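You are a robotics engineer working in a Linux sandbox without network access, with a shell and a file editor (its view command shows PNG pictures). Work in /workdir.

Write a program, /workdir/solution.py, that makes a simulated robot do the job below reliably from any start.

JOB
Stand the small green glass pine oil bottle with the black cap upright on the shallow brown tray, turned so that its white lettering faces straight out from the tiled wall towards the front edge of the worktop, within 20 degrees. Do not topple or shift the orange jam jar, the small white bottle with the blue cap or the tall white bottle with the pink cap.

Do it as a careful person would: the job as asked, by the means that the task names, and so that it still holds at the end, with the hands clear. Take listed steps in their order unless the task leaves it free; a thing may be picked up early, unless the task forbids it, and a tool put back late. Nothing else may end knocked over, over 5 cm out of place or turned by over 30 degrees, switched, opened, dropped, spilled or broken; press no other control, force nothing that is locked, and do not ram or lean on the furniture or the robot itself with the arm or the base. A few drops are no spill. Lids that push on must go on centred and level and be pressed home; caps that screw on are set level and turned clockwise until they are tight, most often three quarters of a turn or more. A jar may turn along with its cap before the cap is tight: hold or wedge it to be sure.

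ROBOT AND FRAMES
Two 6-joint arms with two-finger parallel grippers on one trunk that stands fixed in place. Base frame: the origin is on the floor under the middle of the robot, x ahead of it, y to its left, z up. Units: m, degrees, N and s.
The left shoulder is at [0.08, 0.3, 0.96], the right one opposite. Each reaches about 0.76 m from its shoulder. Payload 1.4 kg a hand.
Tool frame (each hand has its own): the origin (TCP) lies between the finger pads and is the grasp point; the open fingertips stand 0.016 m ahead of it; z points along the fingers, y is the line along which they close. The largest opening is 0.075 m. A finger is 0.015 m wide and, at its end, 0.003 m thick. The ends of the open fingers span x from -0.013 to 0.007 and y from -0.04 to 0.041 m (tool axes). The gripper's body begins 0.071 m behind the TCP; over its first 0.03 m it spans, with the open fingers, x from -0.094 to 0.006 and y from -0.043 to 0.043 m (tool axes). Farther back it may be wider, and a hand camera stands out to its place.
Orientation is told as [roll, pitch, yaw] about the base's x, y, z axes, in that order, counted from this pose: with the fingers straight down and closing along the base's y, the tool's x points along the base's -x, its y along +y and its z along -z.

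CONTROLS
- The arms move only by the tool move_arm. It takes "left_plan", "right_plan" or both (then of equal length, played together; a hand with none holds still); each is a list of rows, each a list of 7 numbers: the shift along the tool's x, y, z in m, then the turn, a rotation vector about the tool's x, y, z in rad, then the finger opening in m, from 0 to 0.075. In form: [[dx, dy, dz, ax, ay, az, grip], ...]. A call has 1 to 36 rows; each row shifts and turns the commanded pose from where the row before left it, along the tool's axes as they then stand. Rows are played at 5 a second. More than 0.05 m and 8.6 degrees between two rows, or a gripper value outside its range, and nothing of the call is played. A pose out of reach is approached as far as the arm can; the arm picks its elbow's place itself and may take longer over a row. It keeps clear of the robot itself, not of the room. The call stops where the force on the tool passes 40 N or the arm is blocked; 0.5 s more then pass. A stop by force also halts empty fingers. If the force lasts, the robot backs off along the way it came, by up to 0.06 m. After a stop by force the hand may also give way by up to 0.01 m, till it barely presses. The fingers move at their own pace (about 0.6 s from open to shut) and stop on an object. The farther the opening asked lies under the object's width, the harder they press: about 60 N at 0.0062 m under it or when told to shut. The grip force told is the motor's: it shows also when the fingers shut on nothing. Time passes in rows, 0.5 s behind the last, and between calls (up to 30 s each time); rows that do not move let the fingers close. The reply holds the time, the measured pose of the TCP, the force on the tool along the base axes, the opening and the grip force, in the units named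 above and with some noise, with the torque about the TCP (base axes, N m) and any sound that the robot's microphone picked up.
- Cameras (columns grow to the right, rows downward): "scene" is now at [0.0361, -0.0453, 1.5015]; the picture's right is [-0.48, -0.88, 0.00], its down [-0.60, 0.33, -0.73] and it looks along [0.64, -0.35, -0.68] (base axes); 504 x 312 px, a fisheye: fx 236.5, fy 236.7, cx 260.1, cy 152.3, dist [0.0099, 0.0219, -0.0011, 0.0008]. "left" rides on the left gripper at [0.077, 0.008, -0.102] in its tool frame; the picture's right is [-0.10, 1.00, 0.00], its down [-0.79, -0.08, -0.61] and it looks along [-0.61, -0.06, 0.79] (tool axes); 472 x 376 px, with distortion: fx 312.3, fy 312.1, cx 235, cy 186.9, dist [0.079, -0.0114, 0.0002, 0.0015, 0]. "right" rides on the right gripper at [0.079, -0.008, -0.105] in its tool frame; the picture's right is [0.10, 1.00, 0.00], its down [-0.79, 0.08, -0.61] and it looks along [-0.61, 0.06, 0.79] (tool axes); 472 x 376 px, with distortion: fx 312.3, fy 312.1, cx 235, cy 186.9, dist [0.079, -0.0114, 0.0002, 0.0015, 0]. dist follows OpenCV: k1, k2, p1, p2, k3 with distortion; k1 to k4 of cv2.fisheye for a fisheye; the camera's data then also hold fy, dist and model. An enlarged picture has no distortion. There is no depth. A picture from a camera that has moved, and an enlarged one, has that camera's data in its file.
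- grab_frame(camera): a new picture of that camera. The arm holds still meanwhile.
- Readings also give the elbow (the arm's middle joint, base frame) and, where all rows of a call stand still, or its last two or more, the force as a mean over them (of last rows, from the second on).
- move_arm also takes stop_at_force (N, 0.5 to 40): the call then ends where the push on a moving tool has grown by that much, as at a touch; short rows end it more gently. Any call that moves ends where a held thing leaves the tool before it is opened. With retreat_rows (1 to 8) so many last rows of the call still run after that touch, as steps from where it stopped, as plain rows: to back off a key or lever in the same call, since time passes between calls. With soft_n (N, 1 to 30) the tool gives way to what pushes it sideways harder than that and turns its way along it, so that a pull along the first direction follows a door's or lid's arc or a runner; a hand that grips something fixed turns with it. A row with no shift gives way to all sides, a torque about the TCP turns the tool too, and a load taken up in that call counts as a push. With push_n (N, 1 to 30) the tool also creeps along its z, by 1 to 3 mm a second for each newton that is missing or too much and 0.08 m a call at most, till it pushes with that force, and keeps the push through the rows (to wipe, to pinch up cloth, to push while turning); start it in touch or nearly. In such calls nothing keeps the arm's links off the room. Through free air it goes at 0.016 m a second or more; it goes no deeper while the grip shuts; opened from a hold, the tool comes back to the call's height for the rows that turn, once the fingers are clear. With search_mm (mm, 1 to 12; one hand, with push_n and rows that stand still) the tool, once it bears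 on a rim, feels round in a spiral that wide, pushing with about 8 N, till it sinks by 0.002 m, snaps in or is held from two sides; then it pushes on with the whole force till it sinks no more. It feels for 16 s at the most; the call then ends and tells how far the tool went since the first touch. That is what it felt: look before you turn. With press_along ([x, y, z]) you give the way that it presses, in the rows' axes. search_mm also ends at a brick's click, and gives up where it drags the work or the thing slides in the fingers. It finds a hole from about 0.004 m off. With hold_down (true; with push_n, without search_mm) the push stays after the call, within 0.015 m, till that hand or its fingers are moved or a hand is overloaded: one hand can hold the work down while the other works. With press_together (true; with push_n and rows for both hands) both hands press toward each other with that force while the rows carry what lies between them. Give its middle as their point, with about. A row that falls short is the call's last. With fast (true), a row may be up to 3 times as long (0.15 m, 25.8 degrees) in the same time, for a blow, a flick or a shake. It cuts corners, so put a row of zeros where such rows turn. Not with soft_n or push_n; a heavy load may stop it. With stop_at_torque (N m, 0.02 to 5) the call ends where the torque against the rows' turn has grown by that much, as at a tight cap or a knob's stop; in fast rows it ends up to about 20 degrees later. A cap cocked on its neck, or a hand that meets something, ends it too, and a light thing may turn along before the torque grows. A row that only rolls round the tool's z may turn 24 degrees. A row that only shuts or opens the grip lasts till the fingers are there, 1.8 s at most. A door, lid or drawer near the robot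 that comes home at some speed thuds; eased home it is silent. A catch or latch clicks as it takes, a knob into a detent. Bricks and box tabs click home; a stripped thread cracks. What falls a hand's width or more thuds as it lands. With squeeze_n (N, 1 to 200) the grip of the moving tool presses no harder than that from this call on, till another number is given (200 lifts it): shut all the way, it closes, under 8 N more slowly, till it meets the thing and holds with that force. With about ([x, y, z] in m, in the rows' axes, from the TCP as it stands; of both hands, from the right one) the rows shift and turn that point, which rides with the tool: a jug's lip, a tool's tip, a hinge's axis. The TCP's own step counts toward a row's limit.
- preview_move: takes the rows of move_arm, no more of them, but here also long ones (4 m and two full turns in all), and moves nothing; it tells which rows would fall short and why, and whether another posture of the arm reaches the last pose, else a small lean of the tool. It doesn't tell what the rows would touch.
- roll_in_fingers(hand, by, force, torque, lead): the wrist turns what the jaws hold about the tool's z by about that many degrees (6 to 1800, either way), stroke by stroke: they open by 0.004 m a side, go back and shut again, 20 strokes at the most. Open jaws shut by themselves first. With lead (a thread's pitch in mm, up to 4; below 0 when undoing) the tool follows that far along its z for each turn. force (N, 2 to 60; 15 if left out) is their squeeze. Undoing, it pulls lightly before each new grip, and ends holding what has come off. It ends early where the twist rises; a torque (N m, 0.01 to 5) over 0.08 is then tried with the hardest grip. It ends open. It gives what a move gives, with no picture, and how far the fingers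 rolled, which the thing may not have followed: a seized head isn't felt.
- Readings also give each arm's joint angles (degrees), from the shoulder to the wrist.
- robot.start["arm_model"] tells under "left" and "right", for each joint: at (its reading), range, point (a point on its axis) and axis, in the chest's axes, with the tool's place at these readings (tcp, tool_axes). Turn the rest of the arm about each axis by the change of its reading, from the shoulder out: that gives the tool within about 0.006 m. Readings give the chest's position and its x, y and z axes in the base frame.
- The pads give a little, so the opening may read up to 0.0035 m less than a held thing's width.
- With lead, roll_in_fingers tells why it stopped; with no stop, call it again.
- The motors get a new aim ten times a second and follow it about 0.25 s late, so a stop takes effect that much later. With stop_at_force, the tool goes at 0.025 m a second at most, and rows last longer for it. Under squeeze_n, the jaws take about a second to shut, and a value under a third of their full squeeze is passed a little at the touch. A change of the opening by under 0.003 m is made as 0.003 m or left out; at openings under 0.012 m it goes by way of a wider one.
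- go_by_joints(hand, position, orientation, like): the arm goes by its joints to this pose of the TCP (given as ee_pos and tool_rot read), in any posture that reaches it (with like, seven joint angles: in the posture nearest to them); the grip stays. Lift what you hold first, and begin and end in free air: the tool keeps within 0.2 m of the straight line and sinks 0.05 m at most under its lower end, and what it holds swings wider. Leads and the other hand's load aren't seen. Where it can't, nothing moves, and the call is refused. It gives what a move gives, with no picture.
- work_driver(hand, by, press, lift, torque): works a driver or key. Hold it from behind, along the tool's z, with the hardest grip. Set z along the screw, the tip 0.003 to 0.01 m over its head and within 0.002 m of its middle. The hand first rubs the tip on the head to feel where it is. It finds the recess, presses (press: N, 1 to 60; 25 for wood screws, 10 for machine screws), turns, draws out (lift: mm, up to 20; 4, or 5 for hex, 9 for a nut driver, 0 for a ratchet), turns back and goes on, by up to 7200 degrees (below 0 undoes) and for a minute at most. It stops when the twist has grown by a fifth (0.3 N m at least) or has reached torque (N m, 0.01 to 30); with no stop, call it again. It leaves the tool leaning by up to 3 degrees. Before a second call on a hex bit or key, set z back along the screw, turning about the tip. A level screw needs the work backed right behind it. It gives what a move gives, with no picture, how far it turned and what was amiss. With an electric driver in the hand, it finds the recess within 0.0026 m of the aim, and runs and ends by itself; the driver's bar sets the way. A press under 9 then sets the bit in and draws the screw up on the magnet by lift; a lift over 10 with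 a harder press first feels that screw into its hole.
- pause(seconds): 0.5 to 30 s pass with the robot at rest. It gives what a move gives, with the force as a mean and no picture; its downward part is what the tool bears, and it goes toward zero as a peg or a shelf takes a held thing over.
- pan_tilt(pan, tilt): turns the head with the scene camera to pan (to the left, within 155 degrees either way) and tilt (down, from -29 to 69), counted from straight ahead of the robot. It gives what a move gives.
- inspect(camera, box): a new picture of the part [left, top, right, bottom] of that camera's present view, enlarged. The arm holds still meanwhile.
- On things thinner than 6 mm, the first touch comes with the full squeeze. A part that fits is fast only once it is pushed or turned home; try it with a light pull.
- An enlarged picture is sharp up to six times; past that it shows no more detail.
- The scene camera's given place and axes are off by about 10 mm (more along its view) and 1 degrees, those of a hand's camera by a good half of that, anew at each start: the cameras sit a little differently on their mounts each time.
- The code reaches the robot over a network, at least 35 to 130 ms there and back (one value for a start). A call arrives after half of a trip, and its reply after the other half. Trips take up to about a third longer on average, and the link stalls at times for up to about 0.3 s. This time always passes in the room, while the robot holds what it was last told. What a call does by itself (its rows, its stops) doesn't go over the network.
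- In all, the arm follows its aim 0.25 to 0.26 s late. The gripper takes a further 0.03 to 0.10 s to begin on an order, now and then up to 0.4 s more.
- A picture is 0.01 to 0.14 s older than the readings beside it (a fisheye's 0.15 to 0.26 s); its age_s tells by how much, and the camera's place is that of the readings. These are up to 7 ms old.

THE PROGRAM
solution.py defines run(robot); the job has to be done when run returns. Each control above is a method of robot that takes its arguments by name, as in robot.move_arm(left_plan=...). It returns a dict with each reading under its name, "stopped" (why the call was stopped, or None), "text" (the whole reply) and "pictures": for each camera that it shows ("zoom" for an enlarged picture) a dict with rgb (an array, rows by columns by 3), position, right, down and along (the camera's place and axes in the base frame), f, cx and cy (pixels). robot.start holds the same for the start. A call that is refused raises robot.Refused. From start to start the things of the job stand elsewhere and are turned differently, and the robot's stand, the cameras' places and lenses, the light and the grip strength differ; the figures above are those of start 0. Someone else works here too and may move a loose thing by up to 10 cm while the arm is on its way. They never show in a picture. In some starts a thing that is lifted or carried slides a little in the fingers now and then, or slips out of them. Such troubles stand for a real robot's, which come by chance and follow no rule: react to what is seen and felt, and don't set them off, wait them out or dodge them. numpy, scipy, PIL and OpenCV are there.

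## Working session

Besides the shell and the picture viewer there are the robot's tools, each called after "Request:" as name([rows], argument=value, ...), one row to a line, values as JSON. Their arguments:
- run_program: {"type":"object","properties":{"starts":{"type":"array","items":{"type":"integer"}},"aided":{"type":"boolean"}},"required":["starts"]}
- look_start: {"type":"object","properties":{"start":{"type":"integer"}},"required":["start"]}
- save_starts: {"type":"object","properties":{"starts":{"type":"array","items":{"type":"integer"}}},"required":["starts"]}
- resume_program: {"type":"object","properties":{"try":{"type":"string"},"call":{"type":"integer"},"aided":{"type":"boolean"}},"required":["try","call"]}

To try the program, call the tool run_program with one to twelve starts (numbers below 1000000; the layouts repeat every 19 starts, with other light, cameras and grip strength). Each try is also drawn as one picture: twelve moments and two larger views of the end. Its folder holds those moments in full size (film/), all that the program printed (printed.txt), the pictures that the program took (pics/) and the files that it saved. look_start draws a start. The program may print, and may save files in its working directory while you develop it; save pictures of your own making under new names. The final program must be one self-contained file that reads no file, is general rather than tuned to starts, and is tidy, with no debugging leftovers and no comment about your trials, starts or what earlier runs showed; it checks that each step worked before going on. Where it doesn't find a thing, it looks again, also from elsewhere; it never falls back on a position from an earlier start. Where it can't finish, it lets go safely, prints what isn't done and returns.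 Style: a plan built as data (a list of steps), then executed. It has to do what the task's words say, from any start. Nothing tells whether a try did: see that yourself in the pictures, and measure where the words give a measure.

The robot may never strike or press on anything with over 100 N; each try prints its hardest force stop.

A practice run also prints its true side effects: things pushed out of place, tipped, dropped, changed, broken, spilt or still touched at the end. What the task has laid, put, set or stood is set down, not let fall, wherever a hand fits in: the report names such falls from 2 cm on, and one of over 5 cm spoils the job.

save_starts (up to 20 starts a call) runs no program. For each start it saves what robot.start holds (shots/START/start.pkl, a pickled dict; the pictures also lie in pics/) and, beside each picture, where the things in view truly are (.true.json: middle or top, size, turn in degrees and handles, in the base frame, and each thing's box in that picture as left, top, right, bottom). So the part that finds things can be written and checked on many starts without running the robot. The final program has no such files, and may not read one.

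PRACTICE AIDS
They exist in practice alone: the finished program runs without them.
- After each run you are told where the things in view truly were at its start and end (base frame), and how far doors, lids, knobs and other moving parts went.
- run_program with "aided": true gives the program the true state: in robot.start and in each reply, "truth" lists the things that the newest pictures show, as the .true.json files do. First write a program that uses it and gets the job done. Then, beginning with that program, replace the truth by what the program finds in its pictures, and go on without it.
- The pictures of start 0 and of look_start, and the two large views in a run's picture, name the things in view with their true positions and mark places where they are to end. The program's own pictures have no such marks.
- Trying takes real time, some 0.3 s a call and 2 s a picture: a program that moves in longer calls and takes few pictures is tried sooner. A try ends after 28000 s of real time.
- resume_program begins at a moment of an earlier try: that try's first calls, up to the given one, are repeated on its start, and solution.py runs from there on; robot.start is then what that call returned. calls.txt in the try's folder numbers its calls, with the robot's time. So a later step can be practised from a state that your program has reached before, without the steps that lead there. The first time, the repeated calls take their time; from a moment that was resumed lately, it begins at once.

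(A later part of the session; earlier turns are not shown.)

View /workdir/my/z.png

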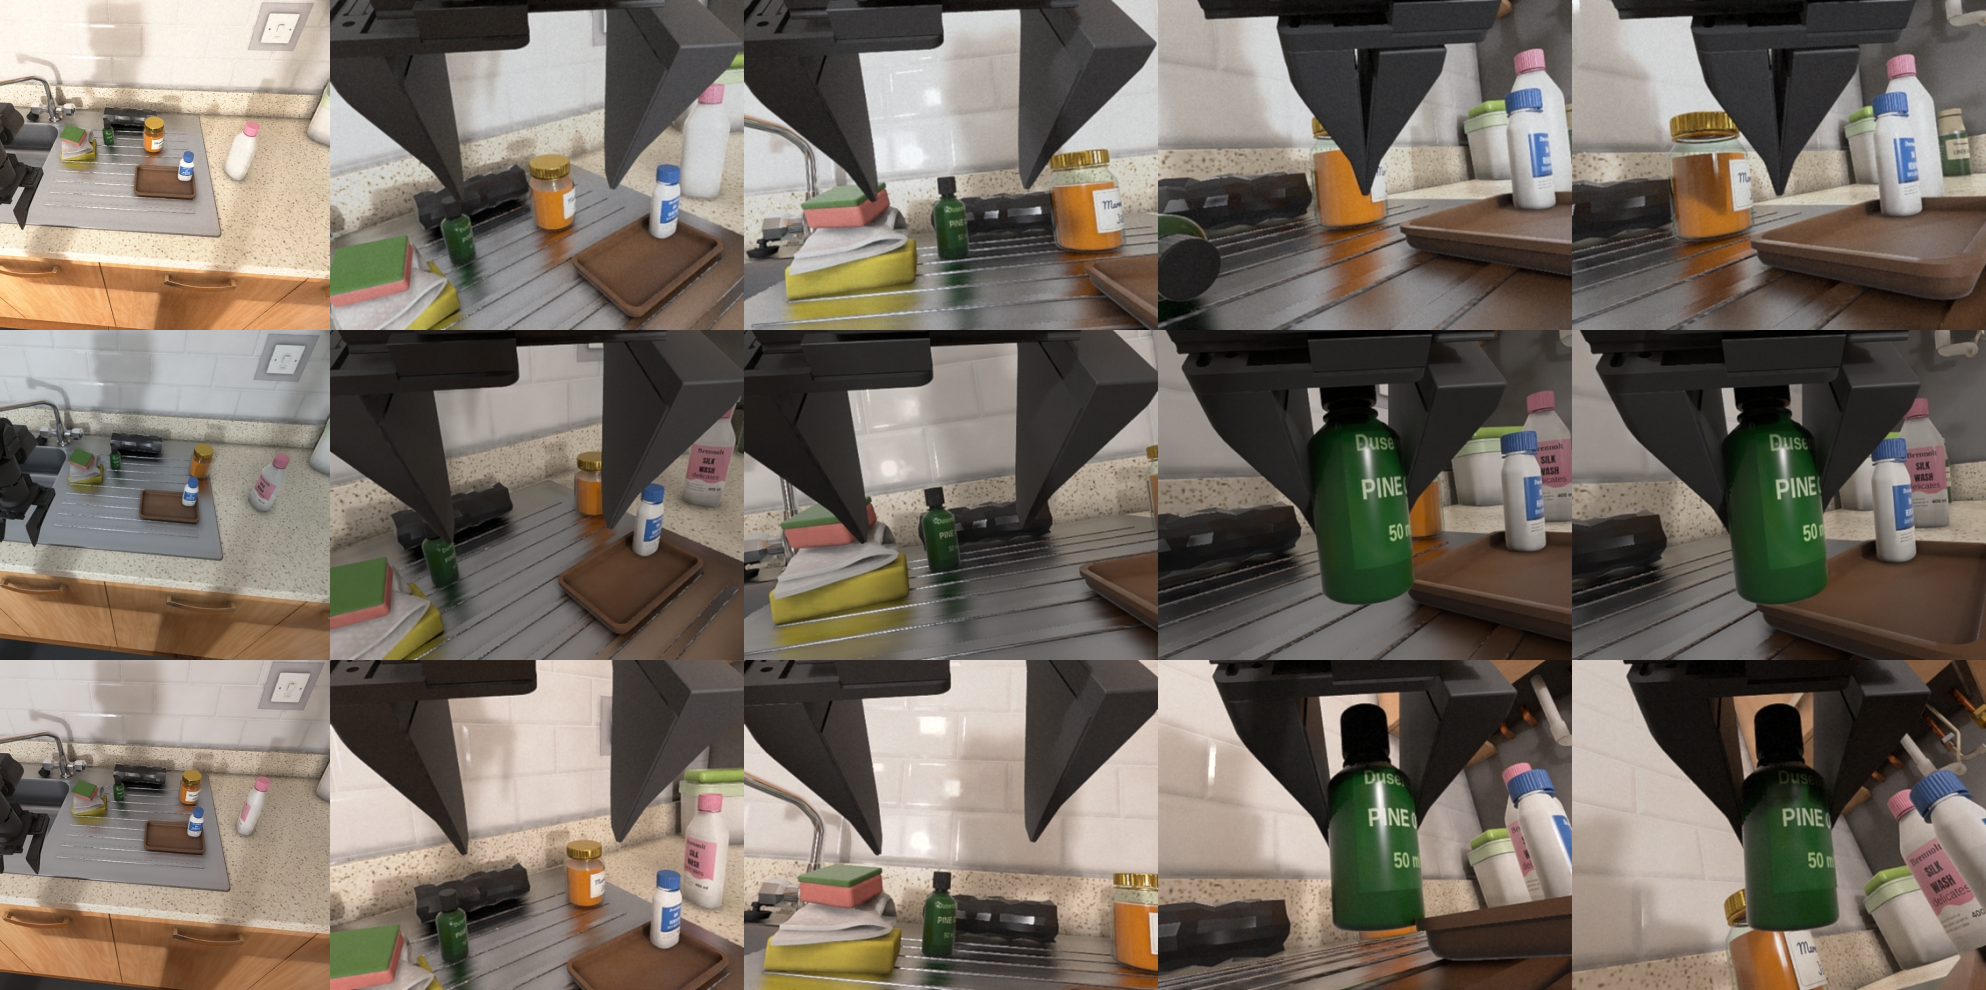

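```bash
cd /workdir && ls && ls runs | tail -20 && cat base.py && cat kin.py
```

```text
base.py
dist.py
kin.py
my
pics
runs
shots
show.py
solution.py
start0
t1.py
t2.py
tab.py
vis.py
006_start12
006_start13
006_start2
006_start3
006_start4
006_start5
006_start6
006_start7
006_start8
006_start9
007_start11
007_start12
007_start3
007_start9
008_start1
008_start11
008_start14
008_start17
008_start18
008_start5
import pickle, numpy as np
from scipy.spatial.transform import Rotation as Rot
R0=np.diag([-1.,1,-1])
def tool(head,tilt,roll=0):
    return Rot.from_euler('z',head,degrees=True).as_matrix()@Rot.from_euler('y',-tilt,degrees=True).as_matrix()@R0@Rot.from_euler('z',roll,degrees=True).as_matrix()
def proj(p,P):
    d=np.array(P)-p['position']; x,y,z=d@p['right'],d@p['down'],d@p['along']
    r=np.hypot(x,y); th=np.arctan2(r,z); k=p['dist']; td=th*(1+k[0]*th**2+k[1]*th**4+k[2]*th**6+k[3]*th**8)
    return p['cx']+p['f']*td*x/r, p['cy']+p['fy']*td*y/r
def pose(r): return np.array(r['left_ee_pos']),Rot.from_euler('xyz',r['left_tool_rot'],degrees=True).as_matrix()@R0
def truth(r,n='pine oil bottle'):
    for t in r.get('truth',[]):
        if t['name']==n: return t
class X:
    def __init__(s,robot):
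        s.robot=robot; s.c=pose(robot.start); s.g=0.075; s.log=[]; s.f=open('log.txt','w')
    def note(s,tag,r):
        p,R=s.c; m,M=pose(r); t=truth(r)
        s.log.append((tag,p,R,r))
        print(file=s.f,*(tag,p.round(3),'err',((m-p)*1000).round(1),np.degrees(Rot.from_matrix(M@R.T).as_rotvec()).round(1),'F',r['left_force'],'w',r['left_width'],r['left_gripper_force'],r['stopped'] or '',t and (t['centre'],t['yaw'],t['tilt'],((t['centre']-m)*1000).round().tolist()), r['clock']),flush=True)
        return r
    def pause(s,t=1): return s.note('pa',s.robot.pause(seconds=t))
    def go(s,p,R,g=None,step=0.025,**k):
        p=np.array(p); p0,Ra=s.c; g=s.g if g is None else g
        w=Rot.from_matrix(Ra.T@R).as_rotvec()
        n=int(max(1,np.ceil(np.linalg.norm(p-p0)/step),np.ceil(np.linalg.norm(w)/0.1)))
        n=min(34,int(n*1.5)+2); u=np.linspace(0,1,n+1); u=u*u*(3-2*u)
        rows=[]
        for i in range(n):
            Ri=Ra@Rot.from_rotvec(w*u[i]).as_matrix(); d=u[i+1]-u[i]
            rows.append([*(Ri.T@(p-p0)*d),*(w*d),g])
        rows+=[[0,0,0,0,0,0,g]]*2
        r=s.robot.move_arm(left_plan=[[float(x) for x in a] for a in rows],**k)
        s.c=(p,R);s.g=g
        return s.note('go',r)
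import numpy as np, pickle
from scipy.spatial.transform import Rotation as Rot
from scipy.optimize import least_squares
class Arm:
    def __init__(s,start,hand):
        m=start['arm_model'][hand]; s.m=m
        s.idx=[i for i in range(7) if np.linalg.norm(m['axis'][i])>.5]
        s.at=np.radians(m['at'])[s.idx]; s.lim=np.radians(m['range'])[s.idx]
        s.pt=np.array(m['point'])[s.idx]+start['chest position']; s.ax=np.array(m['axis'])[s.idx]
        s.ax/=np.linalg.norm(s.ax,axis=1)[:,None]
        s.tcp=np.array(m['tcp'])+start['chest position']; s.R=Rot.from_matrix(np.array(m['tool_axes']).T).as_matrix()
    def fk(s,q):
        R=np.eye(3);t=np.zeros(3);P=[];A=[]
        for p,a,d in zip(s.pt,s.ax,q-s.at):
            P.append(R@p+t);A.append(R@a)
            Q=Rot.from_rotvec(a*d).as_matrix(); t=t+R@(p-Q@p); R=R@Q
        return R@s.tcp+t,R@s.R,np.array(P),np.array(A)
    def ik(s,p,R,q=None):
        q=np.radians([0,50,60,0,90,0]) if q is None else q.copy()
        for i in range(60):
            pp,RR,P,A=s.fk(q)
            e=np.r_[p-pp,0.2*Rot.from_matrix(R@RR.T).as_rotvec()]
            if np.linalg.norm(e)<1e-4: break
            J=np.vstack([np.cross(A,pp-P).T,0.2*A.T])
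            dq=J.T@np.linalg.solve(J@J.T+1e-4*np.eye(6),e)
            dq*=min(1,0.4/np.abs(dq).max())
            q=np.clip(q+dq,s.lim[:,0],s.lim[:,1])
        return q,np.linalg.norm(e)
R0=np.diag([-1.,1,-1])
def tool(head,tilt,roll=0):
    return Rot.from_euler('z',head,degrees=True).as_matrix()@Rot.from_euler('y',-tilt,degrees=True).as_matrix()@R0@Rot.from_euler('z',roll,degrees=True).as_matrix()
if __name__=='__main__':
    st=pickle.load(open('shots/0/start.pkl','rb'))
    a=Arm(st,'left')
    print(np.round(a.fk(a.at)[0],4), tool(0,50))
    for p in [(0.68,0.15,0.965),(0.52,-0.01,0.97),(0.68,0.05,0.965),(0.74,0.08,0.965),(0.58,0.15,0.965),(0.45,0.15,0.965)]:
        print(p)
        for tilt in (20,30,40,45,50,55,60,70,80):
            ok=[]
            for h in range(-120,100,5):
                q,e=a.ik(np.array(p),tool(h,tilt))
                if e<1e-3: ok.append(h)
            if ok:
                q,e=a.ik(np.array(p),tool(np.mean(ok),tilt))
                print('  ',tilt,min(ok),max(ok),np.degrees(q).round())
```

```bash
cd /workdir && cat vis.py && cat solution.py | head -150
```

```text
import cv2
import numpy as np
from scipy.spatial.transform import Rotation

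UP = np.array([0.0, 0.0, 1.0])
BODY = ((0.0, 0.0165), (0.002, 0.0185), (0.059, 0.0185), (0.062, 0.0172), (0.0695, 0.009))
CAP = ((0.0745, 0.0102), (0.0915, 0.0102), (0.093, 0.0087))

def unit(v):
    return v / np.linalg.norm(v, axis=-1, keepdims=True)

def spin(vector):
    return Rotation.from_rotvec(vector).as_matrix()

def rings(profile):
    a = np.linspace(0, 2 * np.pi, 48, endpoint=False)
    return np.vstack([np.c_[r * np.cos(a), r * np.sin(a), np.full(a.size, h)] for h, r in profile])

class View:
    def __init__(self, picture):
        self.eye = np.array(picture["position"], float)
        self.axes = unit(np.array([picture[k] for k in ("right", "down", "along")], float))
        self.f, self.centre = picture["f"], np.array([picture["cx"], picture["cy"]])
        rgb = cv2.GaussianBlur(picture["rgb"].astype(np.float32), (0, 0), 0.8)
        pixels = rgb[::4, ::4].reshape(-1, 3)
        top = pixels.max(1)
        grey = pixels[(top > 70) & (top < 250) & (pixels.min(1) > 0.68 * top)]
        cast = np.median(grey / grey.mean(1, keepdims=True), 0) if len(grey) > 100 else 1
        self.rgb = rgb / np.float32(cast)

    def project(self, points):
        local = (points - self.eye) @ self.axes.T
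        return self.centre + self.f * local[..., :2] / np.maximum(local[..., 2:], 1e-3)

    def ray(self, pixels):
        flat = (np.asarray(pixels) - self.centre) / self.f
        return np.concatenate([flat, np.ones_like(flat[..., :1])], -1) @ self.axes

    def on_level(self, pixels, z):
        ray = self.ray(pixels)
        return self.eye + ray * (z - self.eye[2]) / ray[..., 2:]

    def sample(self, pixels, image=None):
        pixels = pixels.astype(np.float32)
        return cv2.remap(self.rgb if image is None else image, pixels[..., 0], pixels[..., 1], cv2.INTER_LINEAR, borderMode=cv2.BORDER_REPLICATE)

    def shows(self, pixels):
        return ((pixels > 2) & (pixels < np.array(self.rgb.shape[1::-1]) - 3)).all(-1)

def ramp(x, low, high):
    return np.clip((x - low) / (high - low), 0, 1)

def greenness(rgb):
    r, g, b = np.moveaxis(rgb, -1, 0)
    return ramp(np.minimum(g - 0.75 * r - 0.25 * b, g - b) / (g + 10), 0.04, 0.2)

def darkness(rgb):
    return ramp(rgb.max(-1), 130, 60)

def outline(view, points, count):
    """Evenly spread points on the convex outline of a solid, with outward normals in the picture."""
    pixels = view.project(points)
    hull = cv2.convexHull(pixels.astype(np.float32), returnPoints=False).ravel()
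    hull = np.r_[hull, hull[0]]
    sides = np.diff(pixels[hull], axis=0)
    run = np.r_[0, np.cumsum(np.linalg.norm(sides, axis=1))]
    at = (np.arange(count) + 0.5) * run[-1] / count
    side = sides[np.searchsorted(run, at) - 1]
    return np.c_[tuple(np.interp(at, run, c) for c in points[hull].T)], unit(side[:, ::-1] * [1, -1])

def find_edges(view, pixels, normals, colour, reach):
    """Offset along each normal to the best edge with the colour on its inside, and that edge's strength."""
    steps = np.arange(-reach - 4, reach + 5)
    rgb = view.sample(pixels[:, None] + normals[:, None] * steps[:, None])
    inside, shade = colour(rgb), np.log(rgb + 12)
    n = len(steps) - 8
    before = sum(inside[:, k:k + n] for k in (0, 1, 2, 3)) / 4
    after = sum(inside[:, k:k + n] for k in (5, 6, 7, 8)) / 4
    sharp = np.linalg.norm(shade[:, 5:5 + n] - shade[:, 3:3 + n], axis=2)
    score = (np.clip(before - after, 0, 1) + 0.3 * before) * np.minimum(sharp, 1.5)
    steps = steps[4:-4]
    best = (score * np.exp(-(steps / reach) ** 2)).argmax(1)
    near = score ** 2 * (abs(steps - steps[best, None]) <= 1) + 1e-9
    strength = np.minimum(score[np.arange(len(best)), best] / 0.25, 1) * view.shows(pixels)
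    return (near * steps).sum(1) / near.sum(1), strength

def fit_outline(view, parts, place, turn, slack, reaches=(16, 10, 10, 6, 6, 4, 3, 3), dbg=None):
    """Refine a pose so that the parts' outlines lie on edges. Gives it with the share of outline that does."""
    start, moved = np.array(place, float), np.zeros(6)
    for reach in reaches:
        found = []
        for points, colour, count in parts:
            rim, normals = outline(view, place + points @ turn.T, count)
            found.append((rim, normals, *find_edges(view, view.project(rim), normals, colour, reach)))
        rim, normals, offset, strength = (np.concatenate(x) for x in zip(*found))
        pixels = view.project(rim)
        pull = np.c_[tuple(((view.project(rim + 1e-5 * e) - pixels) * normals).sum(1) * 1e5 for e in np.eye(3))]
        jacobian, stiff, step = np.c_[pull, np.cross(rim - place, pull)], 1 / np.square(slack), np.zeros(6)
        for _ in range(5):
            weight = strength / (1 + ((offset - jacobian @ step) / (0.3 * reach)) ** 2) ** 2 / (0.6 * reach) ** 2
            step = np.linalg.solve(jacobian.T * weight @ jacobian + np.diag(stiff), jacobian.T * weight @ offset - stiff * moved)
        moved += step
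        place, turn = start + moved[:3], spin(step[3:]) @ turn
    if dbg is not None: dbg.append((pixels,normals,offset,strength))
    return place, turn, np.mean(strength * (abs(offset - jacobian @ step) < 1.5))

BOTTLE = ((rings(BODY), greenness, 90), (rings(CAP), darkness, 30))

def blobs(mask, least):
    count, labels, stats, _ = cv2.connectedComponentsWithStats(mask.astype(np.uint8))
    return [np.argwhere(labels == k)[:, ::-1].astype(float) for k in range(1, count) if stats[k, 4] >= least]

def grid(*axes):
    return np.stack(np.meshgrid(*axes, indexing="ij"), -1).reshape(-1, len(axes))

def guess_bottle(view, axes, distances, stride=4):
    """Best coarse match of a green body with a dark cap: its foot and axis."""
    green = greenness(view.rgb)
    deep = green * ramp(view.rgb[..., 1] - view.rgb[..., 0] * 1.15, -10, 10)
    maps = cv2.GaussianBlur(np.dstack([green, deep, darkness(view.rgb) * (1 - green)]), (0, 0), 1.5)
    spots = np.argwhere(cv2.blur(deep, (9, 9))[::stride, ::stride] > 0.5)[:, ::-1] * float(stride)
    spots = spots[::len(spots) // 1500 + 1]
    heights = (-0.026, -0.013, 0.0, 0.013, 0.026)
    probes = ((grid(heights, (-0.015, -0.006, 0.006, 0.015)), 1, 1.0), (grid(heights, (-0.022, 0.022)), 0, -0.8),
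              (grid((0.032,), (-0.011, 0.011)), 0, 0.2), (grid((0.048, 0.056), (-0.006, 0.006)), 2, 0.4))
    best = (0.0, None, None)
    rays = unit(view.ray(spots))
    for axis in axes if len(spots) else ():
        side = unit(np.cross(rays, axis))
        for distance in distances:
            middles, score = view.eye + distance * rays, 0
            for marks, layer, weight in probes:
                pixels = view.project(middles[:, None] + marks[:, :1] * axis + marks[:, 1:] * side[:, None])
                score = score + weight * (view.sample(pixels, maps)[..., layer] * view.shows(pixels)).mean(1)
            if score.max() > best[0]:
                best = (score.max() / 1.6, middles[score.argmax()] - 0.03 * axis, axis) if score.max()/1.6>best[0] else best
    return best
import cv2
import numpy as np
from scipy.spatial.transform import Rotation

UP = np.array([0.0, 0.0, 1.0])
BODY = ((0.0, 0.0165), (0.002, 0.0185), (0.059, 0.0185), (0.062, 0.0172), (0.0695, 0.009))
CAP = ((0.0745, 0.0102), (0.0915, 0.0102), (0.093, 0.0087))

def unit(v):
    return v / np.linalg.norm(v, axis=-1, keepdims=True)

def spin(vector):
    return Rotation.from_rotvec(vector).as_matrix()

def rings(profile):
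    a = np.linspace(0, 2 * np.pi, 48, endpoint=False)
    return np.vstack([np.c_[r * np.cos(a), r * np.sin(a), np.full(a.size, h)] for h, r in profile])

class View:
    def __init__(self, picture):
        self.eye = np.array(picture["position"], float)
        self.axes = unit(np.array([picture[k] for k in ("right", "down", "along")], float))
        self.f, self.centre = picture["f"], np.array([picture["cx"], picture["cy"]])
        rgb = cv2.GaussianBlur(picture["rgb"].astype(np.float32), (0, 0), 0.8)
        pixels = rgb[::4, ::4].reshape(-1, 3)
        top = pixels.max(1)
        grey = pixels[(top > 70) & (top < 250) & (pixels.min(1) > 0.68 * top)]
        cast = np.median(grey / grey.mean(1, keepdims=True), 0) if len(grey) > 100 else 1
        self.rgb = rgb / np.float32(cast)

    def project(self, points):
        local = (points - self.eye) @ self.axes.T
        return self.centre + self.f * local[..., :2] / np.maximum(local[..., 2:], 1e-3)

    def ray(self, pixels):
        flat = (np.asarray(pixels) - self.centre) / self.f
        return np.concatenate([flat, np.ones_like(flat[..., :1])], -1) @ self.axes

    def on_level(self, pixels, z):
        ray = self.ray(pixels)
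        return self.eye + ray * (z - self.eye[2]) / ray[..., 2:]

    def sample(self, pixels, image=None):
        pixels = pixels.astype(np.float32)
        return cv2.remap(self.rgb if image is None else image, pixels[..., 0], pixels[..., 1], cv2.INTER_LINEAR, borderMode=cv2.BORDER_REPLICATE)

    def shows(self, pixels):
        return ((pixels > 2) & (pixels < np.array(self.rgb.shape[1::-1]) - 3)).all(-1)

def ramp(x, low, high):
    return np.clip((x - low) / (high - low), 0, 1)

def greenness(rgb):
    r, g, b = np.moveaxis(rgb, -1, 0)
    return ramp(np.minimum(g - 0.75 * r - 0.25 * b, g - b) / (g + 10), 0.04, 0.2)

def darkness(rgb):
    return ramp(rgb.max(-1), 130, 60)

def outline(view, points, count):
    """Evenly spread points on the convex outline of a solid, with outward normals in the picture."""
    pixels = view.project(points)
    hull = cv2.convexHull(pixels.astype(np.float32), returnPoints=False).ravel()
    hull = np.r_[hull, hull[0]]
    sides = np.diff(pixels[hull], axis=0)
    run = np.r_[0, np.cumsum(np.linalg.norm(sides, axis=1))]
    at = (np.arange(count) + 0.5) * run[-1] / count
    side = sides[np.searchsorted(run, at) - 1]
    return np.c_[tuple(np.interp(at, run, c) for c in points[hull].T)], unit(side[:, ::-1] * [1, -1])

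def find_edges(view, pixels, normals, colour, reach):
    """Offset along each normal to the best edge with the colour on its inside, and that edge's strength."""
    steps = np.arange(-reach - 4, reach + 5)
    rgb = view.sample(pixels[:, None] + normals[:, None] * steps[:, None])
    inside, shade = colour(rgb), np.log(rgb + 12)
    n = len(steps) - 8
    before = sum(inside[:, k:k + n] for k in (0, 1, 2, 3)) / 4
    after = sum(inside[:, k:k + n] for k in (5, 6, 7, 8)) / 4
    sharp = np.linalg.norm(shade[:, 5:5 + n] - shade[:, 3:3 + n], axis=2)
    score = (np.clip(before - after, 0, 1) + 0.3 * before) * np.minimum(sharp, 1.5)
    steps = steps[4:-4]
    best = (score * np.exp(-(steps / reach) ** 2)).argmax(1)
    near = score ** 2 * (abs(steps - steps[best, None]) <= 1) + 1e-9
    strength = np.minimum(score[np.arange(len(best)), best] / 0.25, 1) * view.shows(pixels)
    return (near * steps).sum(1) / near.sum(1), strength

def fit_outline(view, parts, place, turn, slack, reaches=(16, 10, 10, 6, 6, 4, 3, 3), dbg=None):
    """Refine a pose so that the parts' outlines lie on edges. Gives it with the share of outline that does."""
    start, moved = np.array(place, float), np.zeros(6)
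    for reach in reaches:
        found = []
        for points, colour, count in parts:
            rim, normals = outline(view, place + points @ turn.T, count)
            found.append((rim, normals, *find_edges(view, view.project(rim), normals, colour, reach)))
        rim, normals, offset, strength = (np.concatenate(x) for x in zip(*found))
        pixels = view.project(rim)
        pull = np.c_[tuple(((view.project(rim + 1e-5 * e) - pixels) * normals).sum(1) * 1e5 for e in np.eye(3))]
        jacobian, stiff, step = np.c_[pull, np.cross(rim - place, pull)], 1 / np.square(slack), np.zeros(6)
        for _ in range(5):
            weight = strength / (1 + ((offset - jacobian @ step) / (0.3 * reach)) ** 2) ** 2 / (0.6 * reach) ** 2
            step = np.linalg.solve(jacobian.T * weight @ jacobian + np.diag(stiff), jacobian.T * weight @ offset - stiff * moved)
        moved += step
        place, turn = start + moved[:3], spin(step[3:]) @ turn
    if dbg is not None: dbg.append((pixels,normals,offset,strength))
    return place, turn, np.mean(strength * (abs(offset - jacobian @ step) < 1.5))

BOTTLE = ((rings(BODY), greenness, 90), (rings(CAP), darkness, 30))

def blobs(mask, least):
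    count, labels, stats, _ = cv2.connectedComponentsWithStats(mask.astype(np.uint8))
    return [np.argwhere(labels == k)[:, ::-1].astype(float) for k in range(1, count) if stats[k, 4] >= least]

def grid(*axes):
    return np.stack(np.meshgrid(*axes, indexing="ij"), -1).reshape(-1, len(axes))

def guess_bottle(view, axes, distances, stride=4):
    """Best coarse match of a green body with a dark cap: its foot and axis."""
    green = greenness(view.rgb)
    deep = green * ramp(view.rgb[..., 1] - view.rgb[..., 0] * 1.15, -10, 10)
    maps = cv2.GaussianBlur(np.dstack([green, deep, darkness(view.rgb) * (1 - green)]), (0, 0), 1.5)
    spots = np.argwhere(cv2.blur(deep, (9, 9))[::stride, ::stride] > 0.5)[:, ::-1] * float(stride)
    spots = spots[::len(spots) // 1500 + 1]
    heights = (-0.026, -0.013, 0.0, 0.013, 0.026)
    probes = ((grid(heights, (-0.015, -0.006, 0.006, 0.015)), 1, 1.0), (grid(heights, (-0.022, 0.022)), 0, -0.8),
              (grid((0.032,), (-0.011, 0.011)), 0, 0.2), (grid((0.048, 0.056), (-0.006, 0.006)), 2, 0.4))
    best = (0.0, None, None)
    rays = unit(view.ray(spots))
    for axis in axes if len(spots) else ():
        side = unit(np.cross(rays, axis))
        for distance in distances:
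            middles, score = view.eye + distance * rays, 0
            for marks, layer, weight in probes:
                pixels = view.project(middles[:, None] + marks[:, :1] * axis + marks[:, 1:] * side[:, None])
                score = score + weight * (view.sample(pixels, maps)[..., layer] * view.shows(pixels)).mean(1)
            if score.max() > best[0]:
                best = (score.max() / 1.6, middles[score.argmax()] - 0.03 * axis, axis) if score.max()/1.6>best[0] else best
    return best
import pickle, numpy as np
from scipy.spatial.transform import Rotation as Rot
R0=np.diag([-1.,1,-1])
def tool(head,tilt,roll=0):
    return Rot.from_euler('z',head,degrees=True).as_matrix()@Rot.from_euler('y',-tilt,degrees=True).as_matrix()@R0@Rot.from_euler('z',roll,degrees=True).as_matrix()
def proj(p,P):
    d=np.array(P)-p['position']; x,y,z=d@p['right'],d@p['down'],d@p['along']
    r=np.hypot(x,y); th=np.arctan2(r,z); k=p['dist']; td=th*(1+k[0]*th**2+k[1]*th**4+k[2]*th**6+k[3]*th**8)
    return p['cx']+p['f']*td*x/r, p['cy']+p['fy']*td*y/r
def pose(r): return np.array(r['left_ee_pos']),Rot.from_euler('xyz',r['left_tool_rot'],degrees=True).as_matrix()@R0
def truth(r,n='pine oil bottle'):
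    for t in r.get('truth',[]):
        if t['name']==n: return t
```

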